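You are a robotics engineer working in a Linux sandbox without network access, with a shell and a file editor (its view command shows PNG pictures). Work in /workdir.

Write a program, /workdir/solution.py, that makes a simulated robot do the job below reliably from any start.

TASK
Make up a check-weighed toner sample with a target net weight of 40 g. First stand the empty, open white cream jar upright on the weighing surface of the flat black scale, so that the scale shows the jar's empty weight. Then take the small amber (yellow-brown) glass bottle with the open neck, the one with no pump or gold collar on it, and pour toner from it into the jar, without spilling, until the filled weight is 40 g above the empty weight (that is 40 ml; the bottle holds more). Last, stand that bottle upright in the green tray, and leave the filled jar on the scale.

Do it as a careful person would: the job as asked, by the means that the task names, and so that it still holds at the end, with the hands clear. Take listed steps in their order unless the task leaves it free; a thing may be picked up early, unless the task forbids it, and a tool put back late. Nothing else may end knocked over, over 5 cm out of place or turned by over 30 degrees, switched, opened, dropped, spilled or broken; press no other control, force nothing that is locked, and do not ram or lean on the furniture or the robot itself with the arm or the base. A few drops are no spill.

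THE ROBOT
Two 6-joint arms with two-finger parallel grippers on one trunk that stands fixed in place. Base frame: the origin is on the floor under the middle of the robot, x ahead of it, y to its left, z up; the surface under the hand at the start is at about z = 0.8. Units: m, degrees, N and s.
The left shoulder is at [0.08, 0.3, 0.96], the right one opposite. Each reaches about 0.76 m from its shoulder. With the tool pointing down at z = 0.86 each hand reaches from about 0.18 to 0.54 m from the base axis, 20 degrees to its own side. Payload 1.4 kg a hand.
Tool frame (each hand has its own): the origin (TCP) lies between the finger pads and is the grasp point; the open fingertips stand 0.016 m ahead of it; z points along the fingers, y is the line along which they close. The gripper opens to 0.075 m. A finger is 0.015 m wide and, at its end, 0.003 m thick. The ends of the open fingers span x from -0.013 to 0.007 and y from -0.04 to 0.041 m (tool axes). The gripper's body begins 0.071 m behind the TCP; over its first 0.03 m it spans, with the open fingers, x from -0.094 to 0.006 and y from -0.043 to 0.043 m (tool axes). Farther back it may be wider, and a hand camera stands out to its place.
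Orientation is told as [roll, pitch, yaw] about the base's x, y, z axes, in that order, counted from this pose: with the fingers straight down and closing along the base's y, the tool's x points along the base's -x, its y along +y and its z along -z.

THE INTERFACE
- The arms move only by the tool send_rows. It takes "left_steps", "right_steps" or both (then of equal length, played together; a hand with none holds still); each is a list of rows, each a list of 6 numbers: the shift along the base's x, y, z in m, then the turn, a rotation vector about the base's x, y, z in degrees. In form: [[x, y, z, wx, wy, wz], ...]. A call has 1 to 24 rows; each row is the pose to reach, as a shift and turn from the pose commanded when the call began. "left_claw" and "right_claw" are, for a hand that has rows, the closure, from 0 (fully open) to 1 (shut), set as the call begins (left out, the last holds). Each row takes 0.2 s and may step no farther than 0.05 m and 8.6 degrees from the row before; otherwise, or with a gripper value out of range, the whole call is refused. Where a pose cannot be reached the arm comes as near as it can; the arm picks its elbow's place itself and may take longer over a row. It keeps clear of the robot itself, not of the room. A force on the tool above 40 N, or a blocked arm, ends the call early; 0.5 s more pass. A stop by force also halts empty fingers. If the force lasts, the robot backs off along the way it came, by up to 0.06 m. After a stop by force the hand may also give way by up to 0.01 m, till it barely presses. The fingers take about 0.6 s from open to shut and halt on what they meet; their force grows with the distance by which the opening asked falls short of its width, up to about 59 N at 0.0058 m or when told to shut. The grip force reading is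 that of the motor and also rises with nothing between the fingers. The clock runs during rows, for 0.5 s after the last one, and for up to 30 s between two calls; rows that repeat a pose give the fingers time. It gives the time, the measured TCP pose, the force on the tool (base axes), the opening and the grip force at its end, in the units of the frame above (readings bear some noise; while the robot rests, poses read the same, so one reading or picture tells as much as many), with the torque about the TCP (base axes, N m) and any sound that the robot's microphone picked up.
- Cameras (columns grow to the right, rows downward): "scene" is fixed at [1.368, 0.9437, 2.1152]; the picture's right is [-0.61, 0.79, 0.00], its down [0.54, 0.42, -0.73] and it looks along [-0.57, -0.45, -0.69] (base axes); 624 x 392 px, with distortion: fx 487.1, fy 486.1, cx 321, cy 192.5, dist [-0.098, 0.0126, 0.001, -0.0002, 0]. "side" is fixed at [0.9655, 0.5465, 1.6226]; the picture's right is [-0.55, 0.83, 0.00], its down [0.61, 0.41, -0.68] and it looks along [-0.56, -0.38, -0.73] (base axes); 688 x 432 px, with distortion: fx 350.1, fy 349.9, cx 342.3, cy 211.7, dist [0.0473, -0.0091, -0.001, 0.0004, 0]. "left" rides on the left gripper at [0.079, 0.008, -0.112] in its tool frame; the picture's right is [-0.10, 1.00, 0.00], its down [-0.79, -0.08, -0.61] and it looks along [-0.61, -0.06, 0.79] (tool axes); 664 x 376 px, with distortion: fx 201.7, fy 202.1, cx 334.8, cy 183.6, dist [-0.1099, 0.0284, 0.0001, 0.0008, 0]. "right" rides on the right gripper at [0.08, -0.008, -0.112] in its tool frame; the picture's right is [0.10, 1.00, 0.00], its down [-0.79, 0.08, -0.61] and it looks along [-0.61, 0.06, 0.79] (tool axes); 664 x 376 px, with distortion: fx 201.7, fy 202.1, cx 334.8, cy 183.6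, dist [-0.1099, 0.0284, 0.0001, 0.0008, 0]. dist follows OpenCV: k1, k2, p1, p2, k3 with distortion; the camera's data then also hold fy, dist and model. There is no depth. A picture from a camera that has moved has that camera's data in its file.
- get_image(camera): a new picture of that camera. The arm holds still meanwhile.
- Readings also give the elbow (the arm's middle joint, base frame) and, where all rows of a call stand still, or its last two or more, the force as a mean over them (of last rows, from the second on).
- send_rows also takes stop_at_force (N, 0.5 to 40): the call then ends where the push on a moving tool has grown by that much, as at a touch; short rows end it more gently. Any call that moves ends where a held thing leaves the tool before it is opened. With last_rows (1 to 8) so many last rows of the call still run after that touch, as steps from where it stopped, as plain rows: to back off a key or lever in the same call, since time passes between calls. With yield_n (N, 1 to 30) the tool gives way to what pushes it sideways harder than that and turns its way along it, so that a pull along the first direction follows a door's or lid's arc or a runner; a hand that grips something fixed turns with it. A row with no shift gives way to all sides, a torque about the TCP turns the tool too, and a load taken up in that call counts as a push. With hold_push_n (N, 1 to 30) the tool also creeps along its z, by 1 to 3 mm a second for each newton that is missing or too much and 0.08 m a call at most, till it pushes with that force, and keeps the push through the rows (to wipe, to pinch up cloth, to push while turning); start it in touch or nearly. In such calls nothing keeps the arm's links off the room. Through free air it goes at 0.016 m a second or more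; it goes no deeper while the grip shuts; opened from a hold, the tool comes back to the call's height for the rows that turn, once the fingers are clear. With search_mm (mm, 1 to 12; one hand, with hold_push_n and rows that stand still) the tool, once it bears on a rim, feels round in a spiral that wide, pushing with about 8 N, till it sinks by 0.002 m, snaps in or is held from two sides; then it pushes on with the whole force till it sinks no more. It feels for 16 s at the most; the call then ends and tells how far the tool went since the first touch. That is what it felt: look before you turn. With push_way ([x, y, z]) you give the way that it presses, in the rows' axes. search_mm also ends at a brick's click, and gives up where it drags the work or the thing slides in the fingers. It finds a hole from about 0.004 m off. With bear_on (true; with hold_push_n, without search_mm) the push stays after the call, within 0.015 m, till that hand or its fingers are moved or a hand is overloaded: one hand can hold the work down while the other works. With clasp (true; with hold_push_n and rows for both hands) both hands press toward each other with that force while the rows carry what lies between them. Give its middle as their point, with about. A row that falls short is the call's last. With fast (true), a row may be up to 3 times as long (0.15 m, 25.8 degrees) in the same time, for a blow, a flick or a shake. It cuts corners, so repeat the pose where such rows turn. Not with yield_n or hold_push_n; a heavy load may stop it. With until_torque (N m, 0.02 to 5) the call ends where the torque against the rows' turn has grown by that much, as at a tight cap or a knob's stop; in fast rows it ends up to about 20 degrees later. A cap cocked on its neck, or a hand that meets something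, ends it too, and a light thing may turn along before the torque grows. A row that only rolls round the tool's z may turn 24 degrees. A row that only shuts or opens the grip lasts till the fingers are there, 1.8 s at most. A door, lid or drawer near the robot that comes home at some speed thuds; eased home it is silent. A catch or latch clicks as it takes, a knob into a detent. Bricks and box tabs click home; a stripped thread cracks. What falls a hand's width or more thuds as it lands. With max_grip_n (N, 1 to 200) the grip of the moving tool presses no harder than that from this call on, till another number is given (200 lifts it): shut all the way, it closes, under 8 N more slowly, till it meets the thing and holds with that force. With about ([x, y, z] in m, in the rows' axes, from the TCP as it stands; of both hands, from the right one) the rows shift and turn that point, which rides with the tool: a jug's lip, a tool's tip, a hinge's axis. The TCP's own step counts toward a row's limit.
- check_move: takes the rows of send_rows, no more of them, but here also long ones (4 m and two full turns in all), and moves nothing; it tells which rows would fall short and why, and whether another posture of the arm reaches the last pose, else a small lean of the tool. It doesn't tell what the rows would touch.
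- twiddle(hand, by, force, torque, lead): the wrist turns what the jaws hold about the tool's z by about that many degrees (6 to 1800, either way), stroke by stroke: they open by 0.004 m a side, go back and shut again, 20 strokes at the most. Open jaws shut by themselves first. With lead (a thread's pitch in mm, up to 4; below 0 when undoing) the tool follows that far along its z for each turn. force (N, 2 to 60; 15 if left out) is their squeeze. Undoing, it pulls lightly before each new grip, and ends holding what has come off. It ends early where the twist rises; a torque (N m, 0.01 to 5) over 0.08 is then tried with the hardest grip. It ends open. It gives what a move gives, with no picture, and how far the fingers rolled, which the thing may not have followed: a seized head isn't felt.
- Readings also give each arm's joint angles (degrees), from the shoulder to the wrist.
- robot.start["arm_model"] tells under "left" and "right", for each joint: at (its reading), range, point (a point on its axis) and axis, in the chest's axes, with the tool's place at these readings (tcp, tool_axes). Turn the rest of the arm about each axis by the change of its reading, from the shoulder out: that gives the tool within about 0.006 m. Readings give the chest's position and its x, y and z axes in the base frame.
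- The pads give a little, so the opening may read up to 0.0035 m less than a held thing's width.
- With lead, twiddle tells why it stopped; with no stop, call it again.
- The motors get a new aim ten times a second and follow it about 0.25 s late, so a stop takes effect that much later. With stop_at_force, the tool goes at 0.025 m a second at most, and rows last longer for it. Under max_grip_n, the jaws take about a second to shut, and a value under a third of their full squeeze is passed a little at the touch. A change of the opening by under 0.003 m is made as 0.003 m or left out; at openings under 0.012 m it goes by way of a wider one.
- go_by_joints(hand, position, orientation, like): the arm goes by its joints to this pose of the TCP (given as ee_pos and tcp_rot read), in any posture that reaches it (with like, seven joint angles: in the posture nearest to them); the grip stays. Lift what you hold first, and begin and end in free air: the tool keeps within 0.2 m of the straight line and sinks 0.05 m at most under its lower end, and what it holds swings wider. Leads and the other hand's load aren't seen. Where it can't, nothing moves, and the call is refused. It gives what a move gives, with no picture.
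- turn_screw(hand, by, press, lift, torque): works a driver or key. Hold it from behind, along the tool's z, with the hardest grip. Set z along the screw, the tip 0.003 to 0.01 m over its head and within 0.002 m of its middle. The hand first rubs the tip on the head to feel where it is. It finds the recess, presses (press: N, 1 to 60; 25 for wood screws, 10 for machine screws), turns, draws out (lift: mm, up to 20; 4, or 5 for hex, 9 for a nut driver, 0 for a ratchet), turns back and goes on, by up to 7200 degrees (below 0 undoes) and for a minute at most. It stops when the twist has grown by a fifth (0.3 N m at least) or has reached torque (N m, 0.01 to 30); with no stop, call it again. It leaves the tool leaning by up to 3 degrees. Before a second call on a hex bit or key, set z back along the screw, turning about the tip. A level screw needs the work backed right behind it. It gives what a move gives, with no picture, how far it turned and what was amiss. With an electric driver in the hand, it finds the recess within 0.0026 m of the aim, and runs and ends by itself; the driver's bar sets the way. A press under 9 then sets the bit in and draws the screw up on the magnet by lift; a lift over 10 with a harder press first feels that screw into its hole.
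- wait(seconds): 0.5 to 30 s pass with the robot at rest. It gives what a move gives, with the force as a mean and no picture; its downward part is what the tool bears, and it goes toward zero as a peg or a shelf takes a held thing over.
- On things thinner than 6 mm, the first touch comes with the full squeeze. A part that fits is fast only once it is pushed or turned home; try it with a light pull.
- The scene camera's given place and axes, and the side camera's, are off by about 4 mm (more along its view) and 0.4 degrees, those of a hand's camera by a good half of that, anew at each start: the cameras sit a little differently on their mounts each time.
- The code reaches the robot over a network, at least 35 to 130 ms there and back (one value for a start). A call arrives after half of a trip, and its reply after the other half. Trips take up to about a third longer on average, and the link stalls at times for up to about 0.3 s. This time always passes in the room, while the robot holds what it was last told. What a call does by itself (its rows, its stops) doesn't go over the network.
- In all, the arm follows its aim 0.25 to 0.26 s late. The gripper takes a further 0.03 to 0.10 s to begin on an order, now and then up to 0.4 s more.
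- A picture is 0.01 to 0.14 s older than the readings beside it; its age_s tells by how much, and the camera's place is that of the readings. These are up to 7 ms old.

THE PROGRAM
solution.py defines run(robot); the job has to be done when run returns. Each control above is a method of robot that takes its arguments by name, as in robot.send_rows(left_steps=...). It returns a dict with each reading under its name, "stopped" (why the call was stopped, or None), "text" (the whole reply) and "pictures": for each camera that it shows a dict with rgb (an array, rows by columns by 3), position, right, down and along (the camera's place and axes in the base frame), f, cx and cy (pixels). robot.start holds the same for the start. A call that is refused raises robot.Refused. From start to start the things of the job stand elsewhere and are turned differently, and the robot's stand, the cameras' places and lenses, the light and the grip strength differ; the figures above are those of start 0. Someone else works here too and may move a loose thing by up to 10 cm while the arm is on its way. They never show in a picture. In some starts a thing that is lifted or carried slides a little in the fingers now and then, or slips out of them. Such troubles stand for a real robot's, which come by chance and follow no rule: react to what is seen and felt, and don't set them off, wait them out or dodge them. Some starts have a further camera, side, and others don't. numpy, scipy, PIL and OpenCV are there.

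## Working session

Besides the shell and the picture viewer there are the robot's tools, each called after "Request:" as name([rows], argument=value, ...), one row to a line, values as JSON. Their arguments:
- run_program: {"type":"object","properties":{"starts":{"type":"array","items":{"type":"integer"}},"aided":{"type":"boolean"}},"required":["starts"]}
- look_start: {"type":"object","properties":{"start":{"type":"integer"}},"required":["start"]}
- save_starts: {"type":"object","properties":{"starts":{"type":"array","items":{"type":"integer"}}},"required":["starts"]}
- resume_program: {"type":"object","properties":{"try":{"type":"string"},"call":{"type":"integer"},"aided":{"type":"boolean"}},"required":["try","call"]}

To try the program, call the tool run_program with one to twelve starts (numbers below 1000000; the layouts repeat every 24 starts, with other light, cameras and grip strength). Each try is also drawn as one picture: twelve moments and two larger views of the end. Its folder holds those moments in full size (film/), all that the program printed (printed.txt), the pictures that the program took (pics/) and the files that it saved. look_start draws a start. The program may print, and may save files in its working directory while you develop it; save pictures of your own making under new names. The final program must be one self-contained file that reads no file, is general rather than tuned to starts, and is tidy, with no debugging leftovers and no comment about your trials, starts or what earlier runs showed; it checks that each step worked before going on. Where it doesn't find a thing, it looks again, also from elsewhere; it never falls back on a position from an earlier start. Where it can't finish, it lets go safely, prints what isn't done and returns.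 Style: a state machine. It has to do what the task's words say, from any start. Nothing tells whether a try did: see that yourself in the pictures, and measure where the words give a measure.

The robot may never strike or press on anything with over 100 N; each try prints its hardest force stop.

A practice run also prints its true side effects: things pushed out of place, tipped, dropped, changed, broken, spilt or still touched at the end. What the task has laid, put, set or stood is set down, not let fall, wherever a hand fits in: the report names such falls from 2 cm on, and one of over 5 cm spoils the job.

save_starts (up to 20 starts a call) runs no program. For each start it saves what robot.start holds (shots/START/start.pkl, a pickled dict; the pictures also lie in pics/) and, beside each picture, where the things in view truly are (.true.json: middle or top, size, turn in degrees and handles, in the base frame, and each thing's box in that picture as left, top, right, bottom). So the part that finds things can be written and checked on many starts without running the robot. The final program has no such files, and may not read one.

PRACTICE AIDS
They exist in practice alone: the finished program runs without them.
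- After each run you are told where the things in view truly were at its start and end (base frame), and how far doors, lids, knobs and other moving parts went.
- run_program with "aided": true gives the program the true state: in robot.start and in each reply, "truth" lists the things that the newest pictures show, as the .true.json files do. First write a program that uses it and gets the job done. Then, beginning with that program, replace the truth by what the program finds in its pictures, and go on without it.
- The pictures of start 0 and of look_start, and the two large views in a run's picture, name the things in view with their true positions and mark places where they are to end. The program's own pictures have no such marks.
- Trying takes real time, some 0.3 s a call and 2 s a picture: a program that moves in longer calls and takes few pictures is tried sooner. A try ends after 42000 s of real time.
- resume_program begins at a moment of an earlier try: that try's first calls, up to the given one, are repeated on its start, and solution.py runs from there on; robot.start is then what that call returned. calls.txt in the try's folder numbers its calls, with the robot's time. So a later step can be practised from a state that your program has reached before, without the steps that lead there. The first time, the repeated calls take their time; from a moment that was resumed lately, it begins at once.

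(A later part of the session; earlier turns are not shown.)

```bash
cd /workdir && cat src/50_planning.py src/60_finding.py
```

```text
# ----------------------------------------------------------------------------
# Planning: many candidate postures are tried on a model of the room
# ----------------------------------------------------------------------------

CELL = 0.005
MAP_X, MAP_Y = np.arange(0.15, 1.0, CELL), np.arange(-0.75, 0.75, CELL)
MAP = np.stack([*np.meshgrid(MAP_X, MAP_Y, indexing="ij"), np.full((len(MAP_X), len(MAP_Y)), TABLE)], -1)
CLUTTER_TOP = TABLE + 0.105
HOVER = 0.012
# Where the bottle's lip is at each tilt, from the middle of the jar's mouth. Until the bottle
# is level, toner creeps back along its neck, so the shoulder has to be over the mouth too.
POUR_TILTS = np.array([58.0, 66.0, 74.0, 82.0, 90.0, 97.0, 104.0])
LIP_AHEAD = np.array([0.01, 0.01, 0.01, 0.01, 0.007, 0.005, 0.005])
LIP_ABOVE = np.array([0.046, 0.038, 0.031, 0.025, 0.02, 0.017, 0.015])


class Room:
    """What an arm has to keep clear of: known things, spheres (the other arm), and
    clutter up to some height, given as each map cell's distance from the nearest unknown thing."""

    def __init__(self, things, spheres, clutter, top):
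        self.things, self.spheres, self.clutter, self.top = things, spheres, clutter, top

    def clearance(self, spheres):
        """Least distance of an arm's spheres from known things, and from clutter."""
        centres, radii = spheres[..., :3], spheres[..., 3]
        free = np.min([centres[..., 2] - TABLE] + [thing.distance(centres) for thing in self.things], 0)
        gaps = [free - radii, (Stand(np.zeros(3)).distance(centres) - radii)[..., 5:] - 0.01,
                length(centres[..., :6, :] - centres[..., -1:, :]) - radii[..., :6] - 0.02]
        if len(self.spheres):
            bulky = radii.reshape(-1, radii.shape[-1])[0] > 0.005
            own, other = centres[..., bulky, :].reshape(-1, 3), self.spheres
            apart = (cdist(own, other[:, :3]) - other[:, 3]).min(1).reshape(radii[..., bulky].shape)
            gaps.append((apart - radii[..., bulky] - 0.01) / 2)
        cells = (centres[..., 1::-1] - [MAP_Y[0], MAP_X[0]]) / CELL
        clutter = prism_distance(sample(self.clutter, cells), centres[..., 2] - self.top) - radii
        return np.concatenate(gaps, -1).min(-1), clutter.min(-1)


def shortfall(value, least, ample):
    """A cost that is 0 from `ample` up, grows to 1 at `least` and is infinite below it."""
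    return np.where(value < least, np.inf, np.clip((ample - value) / (ample - least), 0, 1) ** 2)


class Plan:
    """The cheapest of some candidate paths, given as tool poses (steps x candidates)."""

    def __init__(self, arm, room, position, R, cost=0.0, grip=None, least=0.002, ample=0.02):
        joints, slack = arm.chain.solve(position, R)
        cost = cost + shortfall(slack.min(0), 1.0, 12.0)
        for tried in arm.tried:
            cost = cost + 2.0 * np.exp(-(length(joints[0] - tried) / 25.0) ** 2)
        self.arm, self.cost = arm, np.inf
        order = np.argsort(cost)
        for batch in np.array_split(order, math.ceil(len(order) / 40)):
            if cost[batch[0]] >= self.cost:
                break
            known, clutter = [c.min(0) for c in room.clearance(arm.spheres(joints[:, batch], grip))]
            total = cost[batch] + shortfall(known, least, ample) + np.maximum(ample - clutter, 0) / 0.02
            if total.min() < self.cost:
                self.cost, self.index = total.min(), batch[total.argmin()]
                self.joints = joints[:, self.index]
                self.note = (round(slack[:, self.index].min()), round(known[total.argmin()] * 1e3), round(clutter[total.argmin()] * 1e3))  #DEV

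    def needed_for(self, purpose):
        if self.cost == np.inf:
            raise Trouble(f"the {self.arm.hand} arm has no safe way to {purpose}")
        log('  plan', purpose, self.arm.hand, round(self.cost, 2), self.note, self.joints[0].round(0))  #DEV
        return self


def ideal_grip(kind, lean):
    """A vessel in the tool's frame, its x being the way that the fingers lean."""
    return kind(np.zeros(3)).seen_from(kind.GRIP_HEIGHT * UP, leaning(0.0, lean))


def plan_pick(arm, room, thing, lean):
    """A straight way in along the fingers; the plan also tells their heading."""
    swing = np.arange(-120.0, 121.0, 6.0)
    heading = heading_of(thing.foot - arm.chain.base) + swing
    R = leaning(heading, lean)
    back = np.array([0.1, 0.065, 0.03, 0.0, 0.02])[:, None, None]
    rise = np.array([0.015, 0.0, 0.0, 0.0, 0.04])[:, None, None]
    position = thing.foot + (thing.GRIP_HEIGHT + rise) * UP - back * R[..., 2]
    plan = Plan(arm, room, position, R, 0.5 * (swing / 90.0) ** 2, ample=0.015)
    if plan.cost < np.inf:
        plan.heading = heading[plan.index]
    return plan


def plan_put(arm, room, grip, spots, cost):
    """A way down to one of the spots; at long reach it starts a little tipped."""
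    spot, swing, tip = combinations(np.arange(len(spots)), np.arange(-90.0, 91.0, 10.0), [0.0, 8.0, 16.0])
    heading = heading_of(spots[spot] - arm.chain.base) + swing
    share = np.array([1.0, 0.7, 0.4, 0.0, 0.0])[:, None]
    height = np.array([0.055, 0.042, 0.03, HOVER, 0.0])[:, None, None]
    poses = grip.tool_for(spots[spot] + height * UP, turn(2, heading) @ turn(1, -tip * share))
    above_floor = type(grip)(grip.at(0.015 * UP), grip.axes)
    cost = cost[spot] + 0.5 * (swing / 90.0) ** 2 + tip / 100.0
    plan = Plan(arm, room, *poses, cost, above_floor, 0.005, 0.015)
    if plan.cost < np.inf:
        plan.spot, plan.heading = spots[spot[plan.index]], heading[plan.index]
    return plan


def plan_rise(arm, room, height):
    """A straight way up; where the reach is short it also draws the hand back or tips it."""
    position, R = arm.chain.pose(arm.goal)
    backward = unit(np.cross(UP, R[:, 1]))
    back, tip = combinations([0.0, 0.25, 0.5, 0.8, 1.2], [0.0, 8.0, 16.0])
    share = np.array([0.4, 0.7, 1.0])[:, None]
    position = position + share[..., None] * height * (UP + back[:, None] * backward)
    return Plan(arm, room, position, R @ turn(1, -tip * share), 0.1 * back + tip / 100.0, arm.grip, -0.04, 0.01)


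def pouring_pose(grip, jar, way, tilt, rise=0.0):
    """The tool's pose that tilts the bottle with its lip over the jar and its shoulder just
    clear of the rim. The way is the heading of the pour, its change with each degree of tilt,
    the bottle's roll about its own axis, and the room that the lower finger needs then."""
    heading, drift, roll, lift = way
    heading = heading + drift * (tilt - 85.0)
    tipped = turn(2, heading) @ turn(1, tilt)
    ahead, above = np.interp(tilt, POUR_TILTS, LIP_AHEAD), np.interp(tilt, POUR_TILTS, LIP_ABOVE) + lift + rise
    lip = jar.foot + ahead[..., None] * toward(heading) + (jar.HEIGHT + above)[..., None] * UP
    return grip.tool_for(lip - tipped @ [Bottle.MOUTH, 0.0, Bottle.HEIGHT], tipped @ turn(2, roll))


def plan_pour(arm, room, grip, jar, display):
    """A way to pour, if possible one in which the hand's own camera sees the display."""
    ways = combinations(np.arange(0.0, 360.0, 4.0), [-0.5, 0.0, 0.5],
                        np.arange(-50.0, 51.0, 10.0), [0.0, 0.007, 0.014])
    tilts, rise = np.r_[POUR_TILTS[0], POUR_TILTS][:, None], np.eye(len(POUR_TILTS) + 1, 1) * 0.015
    cost = 0.5 * ways[1] ** 2 + 0.6 * (ways[2] / 40.0) ** 2 + ways[3] / 0.015
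    position, R = pouring_pose(grip, jar, ways, tilts, rise)
    for end in display.at([[-0.022, 0.0, 0.0], [0.022, 0.0, 0.0]]):
        cost += 0.15 * (~arm.would_show(end, position[4::2], R[4::2], grip)).sum(0)
    plan = Plan(arm, room, position, R, cost, grip, 0.002, 0.007)
    if plan.cost < np.inf:
        plan.way = [values[plan.index] for values in ways]
    return plan


def plan_view(arm, room, target, distance, elevation, used=(), judge=None):
    """A posture whose camera sees the target past the fingers, from about this distance and
    elevation, and not from the directions already used; judge(joints) may add a cost."""
    swing, lean, spin, aside, stretch = combinations(
        np.arange(-75.0, 76.0, 15.0), np.arange(-10.0, 51.0, 10.0), np.arange(-60.0, 61.0, 30.0),
        [-30.0, -15.0, 0.0, 15.0, 30.0], [1.0, 1.15, 1.3, 1.5, 1.75])
    R = leaning(heading_of(target - arm.chain.base) + swing, lean) @ turn(2, spin)
    ray = unit(np.stack([np.tan(np.radians(aside)), np.full(len(aside), -0.45), np.ones(len(aside))], 1))
    ray = apply(R @ arm.mount[1], ray)
    camera = target - distance * stretch[:, None] * ray
    cost = 1.5 * (stretch - 1) + 0.3 * (aside / 30.0) ** 2 + 0.1 * (swing ** 2 + spin ** 2) / 60.0 ** 2
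    cost += ((np.degrees(np.arcsin(-ray[:, 2])) - elevation) / 40.0) ** 2
    for direction in used:
        cost += 1.5 * np.exp(-(length(ray - direction) / 0.4) ** 2)
    for corner in target + 0.028 * toward([45, 135, 225, 315]):
        cost[hidden(corner, camera, room.spheres)] += 1.0
    position = camera - R @ arm.mount[0]
    if judge:
        cost += judge(arm.chain.solve(position, R)[0])
    return Plan(arm, room, position[None], R[None], cost, arm.grip, 0.02, 0.035)


def routes(arm, room, goal):
    """Waypoints to the goal, best first: straight in the joints, or raised on the way."""
    random, count = np.random.default_rng(len(arm.tried)), 160
    start = arm.goal
    shares = np.stack([random.uniform(0.0, 0.4, count), random.uniform(0.6, 1.0, count)], 1)
    size = np.linspace(0.0, 1.0, count)[:, None] ** 0.8
    shoulder, elbow = random.uniform(-40, 0, (count, 2)) * size, random.uniform(-30, 20, (count, 2)) * size
    detour = random.normal(0.0, 10.0, (count, 2, 6)) * size[..., None]
    detour[..., 1:4] = np.stack([shoulder, elbow, -(shoulder + elbow) * random.uniform(0, 1, (count, 2))], -1)
    vias = np.clip(start + shares[..., None] * (goal - start) + detour,
                   np.minimum.reduce([JOINT_MIN + [4, 4, 25, 4, 4, 4], start, goal]),
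                   np.maximum.reduce([JOINT_MAX - 4, start, goal]))
    ends = arm.chain.pose(np.array([start, goal]))
    end_room = room.clearance(arm.spheres(np.array([start, goal]), arm.grip))
    steepest = max(35.0, arm.grip.carried_by(*ends).tilt.max() + 1.0) if arm.grip else None
    passable = []
    for batch in np.split(vias, [1, 10, 30, 60, 110]):
        corners = [np.broadcast_to(start, batch[:, 0].shape), batch[:, 0], batch[:, 1], goal]
        path = np.concatenate([np.linspace(a, b, n) for a, b, n in zip(corners, corners[1:], (8, 14, 8))])
        position, R = arm.chain.pose(path)
        lack = np.zeros(len(batch))
        for free, at_ends, weight in zip(room.clearance(arm.spheres(path, arm.grip)), end_room, (1.0, 0.6)):
            wanted = (at_ends + 0.15 * length(position[..., None, :] - ends[0])).min(-1)
            lack = np.maximum(lack, weight * (np.minimum(wanted, 0.03) - free).max(0))
        if arm.grip:
            lack[arm.grip.carried_by(position, R).tilt.max(0) > steepest] = np.inf
        for via, missing in zip(batch, lack):
            if missing < 0.003:
                yield [*via, goal]
            elif missing < 0.012:
                passable.append((missing, [*via, goal]))
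    for _, waypoints in sorted(passable, key=lambda entry: entry[0]):
        log('  route lacks', _)  #DEV
        yield waypoints


# ----------------------------------------------------------------------------
# Finding things in pictures
# ----------------------------------------------------------------------------

YAWS = np.arange(-180.0, 0.0, 5.0)
KERNEL = CELL * np.stack([*np.mgrid[-40:41, -40:41], np.zeros((81, 81))], -1)


def is_seen(picture, thing, fit):
    """Whether a fit has found the thing. Glass has faint edges, so the bottle is
    also told by its tint, wherever what lies behind it is not amber too."""
    if fit.visible < 0.35 or not isinstance(thing, Bottle):
        return fit.visible >= 0.35 and fit.support > 0.5
    outline = thing.outline(picture.position)
    pixels, normals = outline.seen_in(picture)
    reach = 0.0035 / picture.pixel_size(thing.foot) * normals
    inside, behind = picture.sample("amber", np.array([pixels - reach, pixels + reach]), 1.4)
    tint = np.where(behind < 0.28, np.tanh((inside - behind) / 0.1), 0.3)[picture.shows(outline.points)]
    log('    tint', tint.mean().round(2))  #DEV
    is_seen.tint = tint.mean()  #DEV
    return tint.mean() > 0.55 and fit.support > 0.37


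def fit_thing(picture, moved, sigma, swell):
    """The values that put the thing moved(values) on its edges in a picture, or None where
    it is not seen. Its edges may all show about `swell` inside or outside the true outline."""
    expected = moved(np.zeros(len(sigma)))

    def model(values):
        outline = moved(values[:-1]).outline(picture.position, expected)
        outline.points += values[-1] * outline.outward
        return picture, outline

    fit = fit_outline(model, [*sigma, swell], expected.PLANES, softness=1.3)
    log('  refit', expected.NAME, round(fit.support, 2), round(fit.visible, 2), (fit.values * [1e3, 1e3, 1, 1e3, 1e3]).round(1))  #DEV
    fit_thing.fit = fit  #DEV
    return fit.values[:-1] if is_seen(picture, moved(fit.values[:-1]), fit) else None


def refit(picture, thing):
    """Where a standing thing appears to be in a picture, or None."""
    values = fit_thing(picture, lambda values: thing.slid(*values), [0.007, 0.007, 1.5, 0.002],
                       0.5 * picture.pixel_size(thing.foot))
    return None if values is None else thing.slid(*values)


def refit_grip(picture, grip, pose):
    """How a held vessel has slid and turned between the fingers in a picture, or None."""
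    def slipped(dx, dy, angle, dz):
        return grip.carried_by([dx, dy, dz], turn(1, angle))

    values = fit_thing(picture, lambda values: slipped(*values).carried_by(*pose),
                       [0.004, 0.0015, 3.0, 0.003], 0.0001)
    return None if values is None else slipped(*values)


def laid_flat(picture, name, points):
    """One of a picture's planes laid over the map, and where the picture shows the map."""
    return picture.sample(name, picture.project(points), 1.0), picture.shows(points).astype(np.float32)


def correlate(plane, kernel):
    return cv2.filter2D(plane, -1, kernel.astype(np.float32), borderType=cv2.BORDER_CONSTANT)


def scale_evidence(picture, ground):
    """The edges of a dark slab of the scale's size, with a light window toward the robot."""
    light, shown = laid_flat(picture, "light", ground + 0.8 * Scale.HEIGHT * UP)
    slope = np.array(np.gradient(cv2.GaussianBlur(light, (0, 0), 1.0)))
    planes = [*(shown * slope / (np.hypot(*slope) + 0.012)), shown]
    layers = []
    for yaw in YAWS:
        edges, kernel = Scale(np.zeros(3), turn(2, yaw)).outline(UP), np.zeros(KERNEL.shape)
        x, y, _ = np.round(edges.points / CELL).astype(int).T + len(KERNEL) // 2
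        np.add.at(kernel, (x, y), (edges.polarity[:, None] * edges.outward - 0.4 * UP) / len(x))
        layers.append(sum(correlate(plane, kernel[..., i]) for i, plane in enumerate(planes)))
    return np.array(layers)


def tray_evidence(picture, ground):
    """A green patch of the tray's size."""
    green, shown = laid_flat(picture, "green", ground + Tray.HEIGHT / 2 * UP)
    plane = shown * (np.clip(green / 0.08 - 0.7, 0.0, 1.0) - 0.5)
    layers = []
    for yaw in YAWS:
        outside = block_distance(KERNEL @ turn(2, yaw), Tray.SIZE, 0.016, 1.0)
        kernel = np.clip(0.5 - outside / 0.06, 0.0, 1.0)
        layers.append(correlate(plane, kernel / kernel.sum()))
    return np.array(layers)


def jar_evidence(picture, ground):
    """A light, colourless rim round a darker mouth."""
    top, ways = ground + Jar.HEIGHT * UP, toward(np.arange(0, 360, 20))[:, None, None]
    rings = [picture.project(top + radius * ways) for radius in (0.021, 0.0285, 0.037)]
    mouth, rim, beyond = [picture.sample("light", ring, 1.0) for ring in rings]
    vivid, green = [picture.sample(name, rings[1], 1.0).mean(0) for name in ("vivid", "green")]
    ridge = (np.tanh((rim - mouth) / 0.04) + 0.3 * np.tanh((rim - beyond) / 0.04)).mean(0)
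    return [picture.shows(top) * np.maximum(ridge - vivid - 6 * np.maximum(green, 0.0) - 0.6, -0.25)]


def bottle_evidence(picture, ground):
    """A body and neck that are more amber than what lies beside them, but not gold, red or green."""
    aside, score = unit(np.cross(UP, picture.position - ground)), 0.0
    for height, radius in ((0.012, 0.032), (0.03, 0.032), (0.05, 0.032), (0.075, 0.024)):
        pixels = picture.project(ground + height * UP + np.multiply.outer([0.0, -radius, radius], aside))
        amber, green = [picture.sample(name, pixels, 1.4) for name in ("amber", "green")]
        off_hue = np.abs(green[0] + 0.55 * amber[0] - 0.8 * np.maximum(green[1:].min(0), 0.0))
        score += np.tanh((amber[0] - np.maximum(amber[1:].max(0), 0.0)) / 0.2)
        score -= 3 * np.maximum(amber[0] - 0.6, 0.0) + 4 * np.maximum(off_hue - 0.08, 0.0)
    return [picture.shows(ground + 0.03 * UP) * np.maximum(score / 4 - 0.45, -0.25)]


EVIDENCE = {Scale: scale_evidence, Tray: tray_evidence, Jar: jar_evidence, Bottle: bottle_evidence}


class Search:
    """Sums up what pictures say for and against each place and yaw of a thing.
    A place that no picture has shown stays near 0, and so comes up when nothing better is left."""

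    def __init__(self, kind, ground, expected):
        self.kind, self.ground = kind, ground
        reach = length(np.abs(ground[..., :2]) - [0.06, 0.3])
        self.score = np.where(reach < 0.72 + np.max(kind.SIZE) / 2, -0.3 * length(ground - expected), -np.inf)[None]

    def add(self, picture):
        evidence = np.array(EVIDENCE[self.kind](picture, self.ground), np.float32)
        nearby = np.array([cv2.dilate(layer, np.ones((7, 7))) for layer in evidence])
        steepness = np.clip(unit(picture.position - self.ground)[..., 2] / 0.2 - 1.5, 0.0, 1.0)
        self.score = self.score + steepness * (evidence + nearby) / 2

    def best(self):
        layer, *cell = np.unravel_index(self.score.argmax(), self.score.shape)
        return self.kind(self.ground[tuple(cell)], turn(2, YAWS[layer]))

    def score_near(self, thing):
        return self.score[:, length(self.ground - thing.foot) < 0.02].max()

    def doubt(self, thing):
        self.score = self.score - 0.4 * np.exp(-(length(self.ground - thing.foot) / 0.06) ** 4)


def recognise(picture, guess, ground):
    """The thing, if a close picture shows it near the guess."""
    kind = type(guess)
    evidence = np.array(EVIDENCE[kind](picture, ground)) * (length(ground - guess.foot) < 0.07)
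    layer, *cell = np.unravel_index(evidence.argmax(), evidence.shape)
    log('  recognise', kind.NAME, round(float(evidence.max()), 2), ((ground[tuple(cell)] - guess.foot) * 1e3).round())  #DEV
    return kind(ground[tuple(cell)], turn(2, YAWS[layer])) if evidence.max() > 0.1 else None


def clutter_map(pictures, things):
    """Each cell's distance from the nearest place where something unknown may stand:
    one over which the pictures show neither the bare, grey bench nor a known thing."""
    probes, bare, shown = MAP + 0.03 * UP, 0.0, 0.0
    for picture in pictures:
        pixels, visible = picture.project(probes), picture.shows(probes)
        plain = (picture.sample("vivid", pixels, 1.0) < 0.2) & (picture.sample("light", pixels, 1.0) > 0.62)
        for point in np.linspace(probes, probes - 0.05 * unit(picture.position - probes), 4):
            for thing in things:
                plain |= thing.covers(point, 0.008) & (point[..., 2] < thing.foot[2] + thing.HEIGHT + 0.005)
        bare, shown = bare + (plain & visible), shown + visible
    cluttered = bare <= 0.3 * shown
    for thing in things:
        cluttered &= ~thing.covers(MAP, 0.015)
    cluttered = cv2.morphologyEx(cluttered.astype(np.uint8), cv2.MORPH_OPEN, np.ones((3, 3)))
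    return CELL * cv2.distanceTransform(1 - cluttered, cv2.DIST_L2, 5)
```

```bash
cd /workdir && cat src/40_arm.py src/35_display.py; cat dev/build.sh dev/aid.py dev/log.py dev/lg
```

```text
# ----------------------------------------------------------------------------
# The arms: readings, self-calibration and moves
# ----------------------------------------------------------------------------

OPEN = 0.075
USUAL_LEAD = np.array([0.0, 0.0, 0.005, 0.0, 0.0, 0.0])
ERROR_SPREAD = np.array([
    0.6, 0.6, 0.6, 4.0, 2.0, 3.5,  # the joints' offsets
    0.003, 0.003, 0.003,  # the base's shift
    0.002, 0.002, 0.0035, 0.25, 0.25, 0.25,  # the camera's shift and turn on its mount
    0.02, 0.02, 4.0])  # the shift and yaw of the scale that is sighted
VIEW_SPREAD = np.array([0.001] * 3 + [0.25] * 3)
# A finger as rows of spheres: tool z, their places along tool x, and the finger's thickness.
FINGER = [(0.012, (0.002, -0.006), 0.006), (0.0, (0.002, -0.008, -0.016), 0.008),
          (-0.015, (0.0, -0.015, -0.028), 0.012), (-0.03, (-0.002, -0.022, -0.042), 0.017),
          (-0.045, (-0.005, -0.03, -0.056), 0.024), (-0.058, (-0.006, -0.044, -0.082), 0.025)]


class Trouble(Exception):
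    """A step of the job has not worked."""


class Blocked(Trouble):
    """An arm has no clear route to where it should go, and has not moved."""


def twist_between(first, second):
    return np.concatenate([second[0] - first[0], to_rotvec(second[1] @ first[1].swapaxes(-1, -2))], -1)


def gripper_spheres(gap, sign):
    """Fingers, body, motor, stalk and camera, as (x, y, z, radius) in the tool's frame."""
    fingers = [(x, side * (gap + thickness) / 2, z, thickness / 2)
               for z, places, thickness in FINGER for x in places for side in (-1, 1)]
    body = [(x, y, -0.082, 0.019) for x in (-0.012, -0.044, -0.076) for y in (-0.026, 0, 0.026)]
    motor = [(-0.044, 0.0, z, 0.036) for z in (-0.105, -0.135)]
    camera = [(x, -0.008 * sign, -0.12, r) for x, r in ((0.02, 0.015), (0.05, 0.012), (0.086, 0.019))]
    return np.array(fingers + body + motor + camera)


class Arm:
    def __init__(self, robot, reading, hand):
        self.robot, self.reading, self.hand = robot, reading, hand
        self.nominal = Chain(hand)
        self.home = self.joints
        self.aim, self.goal, self.lead = self.read_pose, self.home, np.zeros(6)
        self.grip = None
        self.tried = []
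        self.forget()
        picture, (position, R) = self.snap(), self.read_pose
        self.mount = (picture.position - position) @ R, R.T @ picture.axes
        self.frame = picture.placed(*self.mount)

    # Where it is

    @property
    def read_pose(self):
        R = Rotation.from_euler("xyz", self.reading[f"{self.hand}_tcp_rot"], degrees=True)
        return np.array(self.reading[f"{self.hand}_ee_pos"]), R.as_matrix() @ FINGERS_DOWN

    @property
    def joints(self):
        return self.nominal.solve(*self.read_pose)[0]

    @property
    def pose(self):
        return self.chain.pose(self.joints)

    @property
    def gap(self):
        return self.reading[f"{self.hand}_finger_gap"]

    @property
    def held(self):
        return self.grip.carried_by(*self.pose)

    def tool_spheres(self, grip):
        tool = gripper_spheres(2 * grip.RADIUS if grip else OPEN, self.chain.sign)
        return np.r_[np.c_[grip.at(grip.SPHERES[:, :3]), grip.SPHERES[:, 3]], tool] if grip else tool

    def spheres(self, joints, grip=None):
        """Spheres that cover the arm's links (the first seven), what it holds, and the gripper."""
        (shoulder, elbow, forearm, wrist, tcp), R = self.chain.links(joints)
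        links = [(shoulder + elbow) / 2, *np.linspace(elbow, forearm, 5), wrist]
        tool = self.tool_spheres(grip)
        centres = np.concatenate(
            [np.stack(links, -2), tcp[..., None, :] + tool[:, :3] @ R.swapaxes(-1, -2)], -2)
        radii = np.r_[0.05, 0.06, 0.05, 0.045, 0.04, 0.045, 0.055, tool[:, 3]]
        return np.concatenate([centres, np.ones_like(centres[..., :1]) * radii[:, None]], -1)

    # The camera, and what its views of the scale tell about the arm

    def snap(self):
        return Picture(self.robot.get_image(camera=self.hand)["pictures"][self.hand])

    def would_show(self, point, position, R, grip):
        """Whether the camera would see a point past the gripper, with the tool at this pose."""
        self.frame.blockers = self.tool_spheres(grip)[:-3]
        return self.frame.shows(apply(R.swapaxes(-1, -2), point - position), 10)

    def forget(self):
        self.sightings, self.error, self.spread = [], np.zeros(18), ERROR_SPREAD.copy()
        self.refine_error()

    def camera_pose(self, joints, error):
        position, R = Chain(self.hand, error, self.home).pose(joints)
        place, axes = self.mount
        return position + R @ (place + error[9:12]), R @ from_rotvec(error[12:15]) @ axes

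    @property
    def camera(self):
        return self.camera_pose(self.joints, self.error)

    def mismatch(self, joints, scale, view):
        """How far a view (the camera's pose in the scale's frame) is from the expected one,
        and how the expected one changes with the error."""
        def miss(error):
            seen = view.carried_by(*scale.slid(*error[15:]).pose)
            return twist_between(self.camera_pose(joints, error), seen.pose)

        now, steps = miss(self.error), ERROR_SPREAD * 1e-3
        return now, np.stack([now - miss(self.error + step) for step in np.diag(steps)], 1) / steps

    def sight(self, picture, scale):
        """Refines the arm's error from a picture of the scale, if that is seen in it."""
        expected = scale.slid(*self.error[15:])
        jacobian = self.mismatch(self.joints, scale, Thing(*self.camera).seen_from(*expected.pose))[1]
        spread = np.linalg.cholesky(jacobian @ self.covariance @ jacobian.T + np.diag(3 * VIEW_SPREAD) ** 2)
        outline = expected.outline(picture.position)
        fit = fit_outline(lambda values: (picture.nudged(spread @ values), outline), np.ones(6))
        log('  sight', self.hand, round(fit.support, 2), round(fit.visible, 2), (spread @ fit.values * ([1e3] * 3 + [1] * 3)).round(1))  #DEV
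        if fit.support > 0.7 and fit.visible > 0.6:
            seen = picture.nudged(spread @ fit.values)
            view = Thing(seen.position, seen.axes).seen_from(*expected.pose)
            scatter = spread @ np.linalg.inv(fit.information + 0.01 * np.eye(6)) @ spread.T
            self.sightings.append((self.joints, scale, view, np.linalg.inv(scatter + np.diag(VIEW_SPREAD ** 2))))
            self.refine_error()
            log('  error', round(self.misfit, 1), (self.error * ([1] * 6 + [1e3] * 6 + [1] * 3 + [1e3, 1e3, 1])).round(1))  #DEV

    def anchor(self, scale):
        """From now on, the scale that has been sighted is taken to lie just here."""
        self.sightings = [(joints, scale, *rest) for joints, _, *rest in self.sightings]
        self.error[15:], self.spread[15:] = 0.0, 1e-5
        self.refine_error()

    def refine_error(self):
        for _ in range(4):
            information, pull, self.misfit = np.diag(self.spread ** -2), -self.error / self.spread ** 2, 0.0
            for *sighting, weight in self.sightings:
                miss, jacobian = self.mismatch(*sighting)
                information += jacobian.T @ weight @ jacobian
                pull += jacobian.T @ weight @ miss
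                self.misfit = max(self.misfit, miss @ weight @ miss)
            self.covariance = np.linalg.inv(information)
            self.error = self.error + self.covariance @ pull
        self.chain = Chain(self.hand, self.error, self.home)

    # Moves. The arm is meant to be at `goal`; it is commanded to `aim`, which lies beyond
    # the goal by `lead`, to make up for sag and friction.

    @property
    def miss(self):
        return twist_between(self.read_pose, self.nominal.pose(self.goal))

    def paced(self, waypoints, pace):
        """Joints for each row through the waypoints, easing in and out; pace 1 is the longest rows."""
        corners = np.vstack([self.goal, waypoints])
        path = np.vstack([np.linspace(a, b, 30) for a, b in zip(corners, corners[1:])])
        position, R = self.nominal.pose(path)
        steps = np.maximum(length(np.diff(position, axis=0)) / 0.035,
                           length(to_rotvec(R[1:] @ R[:-1].swapaxes(1, 2))) / 7.0)
        progress = np.r_[0.0, np.cumsum(steps / pace + 1e-9)]
        count = np.arange(math.ceil(min(progress[-1] + 2, 2 * progress[-1])))
        speed = np.minimum(np.minimum(count, count[::-1]) + 1, 3)
        marks = np.cumsum(speed) / speed.sum() * progress[-1]
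        return np.stack([np.interp(marks, progress, q) for q in path.T], 1)

    def can_follow(self, waypoints):
        """Asks the robot whether its own limits let it through the waypoints."""
        path = self.paced(waypoints, 1.0)
        path = path[::-math.ceil(len(path) / 24)][::-1]
        rows = twist_between(self.aim, self.nominal.pose(path))
        for before, turned in zip(rows[:, 3:], rows[1:, 3:]):
            if length(turned - before) > 180.0:
                turned -= 360.0 * unit(turned)
        try:
            reply = self.robot.check_move(**{f"{self.hand}_steps": rows.tolist()})
        except self.robot.Refused:
            log('  CHECK refused')  #DEV
            return False
        if any("fall short" in key for key in reply): log('  CHECK', reply['text'][:200], np.round(waypoints[-1]))  #DEV
        return not any("fall short" in key for key in reply)

    def follow(self, waypoints, pace=1.0, lead=None):
        path = self.paced(waypoints, pace)
        limit = np.array([0.025] * 3 + [3.0] * 3)
        lead = self.lead if lead is None else np.clip(lead, -limit, limit)
        change = lead - self.lead
        change /= max(1.0, length(change[:3]) / 0.012 / len(path), length(change[3:]) / 1.2 / len(path))
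        leads = np.linspace(self.lead, self.lead + change, len(path) + 1)[1:]
        position, R = self.nominal.pose(path)
        self.goal, self.lead = path[-1], leads[-1]
        self.send(position + leads[:, :3], from_rotvec(leads[:, 3:]) @ R)

    def reach(self, position, R, pace):
        """Goes straight to a pose close by."""
        joints, slack = self.chain.solve(position, R)
        if slack < 0.2:
            raise Trouble(f"the {self.hand} arm cannot reach that far")
        self.follow([joints], pace)

    def send(self, position, R, **options):
        for first in range(0, len(position), 24):
            part = position[first:first + 24], R[first:first + 24]
            rows = twist_between(self.aim, part)
            reply = self.robot.send_rows(**{f"{self.hand}_steps": rows.tolist()}, **options)
            self.reading.update(reply)
            self.aim = part[0][-1], part[1][-1]
            log(f"   {self.hand[0]} t={reply['t']} n={len(rows)} p={self.pose[0]} miss={(self.miss * ([1e3] * 3 + [1] * 3)).round(1)} lead={(self.lead[:3] * 1e3).round(0)} gap={self.gap}", reply['stopped'] or '', *[v for k, v in reply.items() if 'reach' in k or 'sound' in k or 'heard' in k])  #DEV
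            if reply["stopped"] or any("out of reach" in key for key in reply):
                self.aim, self.goal, self.lead = self.read_pose, self.joints, np.zeros(6)
                self.check_grip()
                raise Trouble(f"the {self.hand} arm was stopped on its way")
            self.check_grip()

    def settle(self, tolerance=0.002, tries=3):
        """Leads the aim past the goal by as much as the arm stays short of it."""
        for _ in range(tries):
            if length(self.miss[:3]) < tolerance and length(self.miss[3:]) < 600 * tolerance:
                break
            self.follow([self.goal], lead=self.lead + self.miss)

    @contextlib.contextmanager
    def trying(self, plan):
        """If what follows goes wrong, later plans prefer other postures."""
        try:
            yield
        except Trouble:
            self.tried.append(plan.joints[0])
            raise

    def work_fingers(self, closure, **options):
        self.send(*[np.array([part] * 2) for part in self.aim], **{f"{self.hand}_claw": closure}, **options)

    def check_grip(self):
        if self.grip and self.gap < 2 * self.grip.RADIUS - 0.012:
            name, self.grip = self.grip.NAME, None
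            raise Trouble(f"the {name} slipped out of the {self.hand} hand")

    def let_go(self):
        self.grip = None
        for _ in range(3):
            if self.gap < OPEN - 0.001:
                self.work_fingers(0.0)


# ----------------------------------------------------------------------------
# Reading the scale's display
# ----------------------------------------------------------------------------

DOT = 0.0005
GLYPH_WIDTH, GLYPH_HEIGHT, BASELINE, SPACE, TEXT_WIDTH = 23, 40, 32, 14, 108
# Each glyph as one stroke of a broad pen, in dots from the left end of its baseline.
GLYPHS = {
    "0": "10,27 6,25 4,22 3,14 4,6 6,2 10,1 13,2 16,3 18,7 18,21 16,25 13,26 10,27",
    "1": "4,23 12,27 11,2 4,1 20,2",
    "2": "3,23 6,26 13,27 17,25 18,21 17,16 7,8 3,1 19,2",
    "3": "3,23 7,26 14,27 17,24 18,18 10,14 16,12 19,8 18,3 12,1 5,2 3,5",
    "4": "15,1 16,26 13,26 1,10 2,7 21,7",
    "5": "18,26 5,27 3,15 12,16 16,15 19,11 18,5 15,2 8,1 2,4",
    "6": "18,24 15,26 9,26 5,24 3,18 4,5 7,2 15,1 19,6 18,13 14,15 11,15 3,13",
    "7": "3,26 19,26 13,16 10,10 8,1",
    "8": "8,14 3,19 3,24 9,27 14,26 18,23 16,18 13,14 7,15 2,9 3,3 8,1 15,1 18,5 18,10 13,14",
    "9": "4,4 7,2 13,2 17,4 19,10 18,23 15,26 7,27 3,22 4,15 8,12 11,12 18,15",
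    "g": "18,20 19,-1 16,-7 11,-8 3,-6 11,-8 16,-7 19,-1 18,7 15,2 7,2 3,4 2,14 5,19 11,20 19,16",
}


@functools.cache
def drawn(glyph):
    if glyph == " ":
        return np.zeros((GLYPH_HEIGHT, SPACE), np.float32)
    stroke = np.array([point.split(",") for point in GLYPHS[glyph].split()], int)
    ink = np.zeros((4 * GLYPH_HEIGHT, 4 * GLYPH_WIDTH), np.uint8)
    cv2.polylines(ink, [np.int32(4 * (stroke * [1, -1] + [0, BASELINE]))], False, 1, 20)
    return cv2.resize(ink.astype(np.float32), None, fx=0.25, fy=0.25, interpolation=cv2.INTER_AREA)


def lettering(grams, smear):
    """How the middle of the display looks when it shows these grams."""
    ink = np.hstack([drawn(glyph) for glyph in f"{grams} g"])
    margin = (TEXT_WIDTH - ink.shape[1]) / 2
    ink = np.pad(ink, ((0, 0), (math.floor(margin), math.ceil(margin))))
    return -cv2.filter2D(ink, -1, smear / smear.sum(), borderType=cv2.BORDER_CONSTANT)[2:-4]


def likeness(image, pattern):
    return cv2.matchTemplate(image, pattern, cv2.TM_CCOEFF_NORMED).max()


def read_display(picture, scale):
    """The grams that the display shows, or None where the picture leaves any doubt."""
    display, eye = scale.display, picture.position
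    if picture.pixel_size(display.foot) > 0.002 or not picture.shows(display.at(display.TEXT)).all():
        return None
    fit = fit_outline(lambda values: (picture, display.slid(*values).outline(eye)), [0.004, 0.004, 1.0])
    x, y = np.meshgrid(np.arange(-57, 58) + 0.5, np.arange(24, -16, -1) - 0.5)
    pixels = picture.project(display.slid(*fit.values).at(np.stack([x, y, 0 * x], -1) * DOT))
    face = cv2.remap(picture.rgb.mean(2), pixels.astype(np.float32), None, cv2.INTER_CUBIC)
    spread = ((pixels[8:33, 45:70] - pixels[20, 57]) ** 2).sum(-1)
    smears = [np.exp(-0.5 * spread / blur ** 2) for blur in (0.7, 0.4, 0.5, 0.6, 0.8, 0.95, 1.1)]

    shortlist = sorted(range(200), key=lambda grams: -likeness(face, lettering(grams, smears[0])))[:10]
    smear = max(smears, key=lambda smear: likeness(face, lettering(shortlist[0], smear)))
    patterns = [lettering(grams, smear) for grams in shortlist]
    scores = np.array([likeness(face, pattern) for pattern in patterns])
    best, *rivals = np.argsort(-scores)
    # The lead over a rival is 1 for a perfect picture of the best, and 0 halfway between the two.
    lead = min((scores[best] - scores[i]) / (1 - likeness(patterns[best], patterns[i])) for i in rivals)
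    read_display.note = (shortlist[best], round(float(scores[best]), 2), round(float(lead), 2), round(float(max(smear[0].max(), smear[:, 0].max())), 3), round(float(smear.sum())))  #DEV
    sharp = max(smear[0].max(), smear[:, 0].max()) < 0.1
    return shortlist[best] if sharp and scores[best] > 0.85 and lead > 0.25 else None


#!/bin/bash
# build.sh [extra dev files...]
cd /workdir; cat src/*.py dev/log.py dev/aid.py $(for f in "$@"; do echo dev/$f.py; done) > solution.py; python -m py_compile solution.py && rm -rf __pycache__

# ---- dev: truth stands in for finding; pictures are kept ----
TRUTH={}
_run=run
def note_truth(r):
    tr=r.get('truth') or []
    if isinstance(tr,dict): tr=tr.get('things',[])
    TRUTH['last']=tr
    for t in tr:
        n=t['name']
        if n=='check scale':TRUTH[Scale]=Scale(at_height(t['centre'],.8),turn(2,t['yaw']))
        elif n=='green pass tray':TRUTH[Tray]=Tray(at_height(t['top'],.8),turn(2,t['yaw']))
        elif 'centre' in t and 'size' in t:
            kind={'cream jar':Jar,'perfume bottle':Bottle}.get(n)
            if kind is Jar and any(u['name']=='jar lid' and length(np.array(u['centre'][:2])-t['centre'][:2])<.01 for u in tr):kind=None
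            if kind is Jar and Jar in TRUTH and length(TRUTH[Jar].foot[:2]-t['centre'][:2])>.13 and t['centre'][1]<TRUTH[Jar].foot[1]+.05:kind=None
            if kind is Bottle and abs(t['foot_top_z'][0]-.804)<.002 and not(Tray in TRUTH and length(TRUTH[Tray].foot[:2]-t['centre'][:2])<.15):kind=None
            if kind:
                TRUTH[kind]=kind(np.array(t['centre'])-kind.HEIGHT/2*UP);TRUTH[kind.NAME]=t
            else:TRUTH.setdefault('others',{})[tuple(np.round(t['centre'][:2],2))]=t
        elif 'top' in t and 'tray' in n:TRUTH.setdefault('others',{})[n]=t
class Spy:
    def __init__(s,robot):s.r=robot;s.start=robot.start;s.Refused=robot.Refused;note_truth(robot.start)
    def __getattr__(s,n):return getattr(s.r,n)
    def get_image(s,**k):
        r=s.r.get_image(**k);note_truth(r);return r
import inspect
def caller():
    return '/'.join([f.function for f in inspect.stack(0)[2:7] if f.function in dir(Job)+dir(Bench) and f.function!='run'][::-1])
_look,_overview,_track,_read=Bench.look,Bench.overview,Bench.track,Bench.read
def truths():
    return dict(truth=TRUTH['last'],true={k.NAME:(v.foot,v.axes) for k,v in TRUTH.items() if isinstance(k,type)})
def look(s,arm):
    p=_look(s,arm);tag=caller()
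    keep(tag,p,hand=arm.hand,joints=arm.joints,error=arm.error,mount=arm.mount,t=s.reading['t'],believed={k.NAME:(v.foot,v.axes) for k,v in s.things.items()},held=[(a.hand,a.grip.NAME,a.held.foot,a.held.axes,a.pose) for a in s.arms if a.grip],**truths())
    for a in s.arms:
        if a.grip and TRUTH.get(a.grip.NAME) in TRUTH['last']:
            t=TRUTH[a.grip.NAME];log('    held err',len(_PICS)-1,((t['centre']-a.held.at(a.grip.HEIGHT/2*UP))*1e3).round(),t['tilt'],round(float(a.held.tilt),1))
    return p
def overview(s):
    ps=_overview(s)
    for n,p in ps.items():keep(caller(),p,hand=n,t=s.reading['t'],believed={k.NAME:(v.foot,v.axes) for k,v in s.things.items()},**truths())
    return ps
def track(s,kind,*arms):
    th=_track(s,kind,*arms)
    if kind in TRUTH:log('    track err',len(_PICS)-1,((TRUTH[kind].foot-th)*1e3).round(1))
    return th
def read(s,arms):
    v=_read(s,arms);log('    read',v,getattr(read_display,'note',''));return v
Bench.look,Bench.overview,Bench.track,Bench.read=look,overview,track,read
_find,_mapc=Bench.find,Bench.map_clutter
def find(s,kind):
    _find(s,kind);th=s.things[kind]
    log('  FOUND',kind.NAME,len(_PICS)-1,th.foot,round(float(heading_of(th.axes[:,0]))),*((((TRUTH[kind].foot-th.foot)*1e3).round(),round(float(heading_of(TRUTH[kind].axes[:,0])))) if kind in TRUTH else ()))
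def map_clutter(s):
    _mapc(s);pickle.dump((s.clutter,{k.NAME:v.pose for k,v in s.things.items()},TRUTH.get('others',{})),open('clutter%d.pkl'%len(_PICS),'wb'))
    if Scale in TRUTH:log('  scale err',((TRUTH[Scale].foot-s.things[Scale].foot)*1e3).round(1))
Bench.find,Bench.map_clutter=find,map_clutter
class Enough(Exception):pass
def run(robot):
    t=_time.time()
    try:_run(Spy(robot))
    except Enough:print('dry end')
    log('END real',round(_time.time()-t),'cpu',round(_time.process_time()),'pics',len(_PICS))

# ---- dev logging ----
import pickle, time as _time
np.set_printoptions(precision=4,suppress=True,linewidth=200)
_LOG=open('log.txt','w');_PICS=[]
def log(*a):
    print(*a,file=_LOG);_LOG.flush()
def keep(tag,pic,**kw):
    d=dict(tag=tag,img=cv2.imencode('.png',pic.rgb.astype(np.uint8))[1],f=pic.focal[0],fy=pic.focal[1],cx=pic.centre[0],cy=pic.centre[1],dist=pic.dist,position=pic.position,right=pic.axes[:,0],down=pic.axes[:,1],along=pic.axes[:,2],blockers=pic.blockers,**kw)
    _PICS.append(1)
    with open('kept%d.pkl'%(len(_PICS)//80),'ab') as f: pickle.dump(d,f)
#!/bin/bash
# lg RUN [from-regex] [lines]
grep -v -E '^   [lr] t=.*gap=[0-9.]* *$|    read|  sight|  error|plan view|plan rise' /workdir/runs/$1/log.txt | sed -n "/${2:-.}/,\$p" | head -${3:-200} | cut -c1-170
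```

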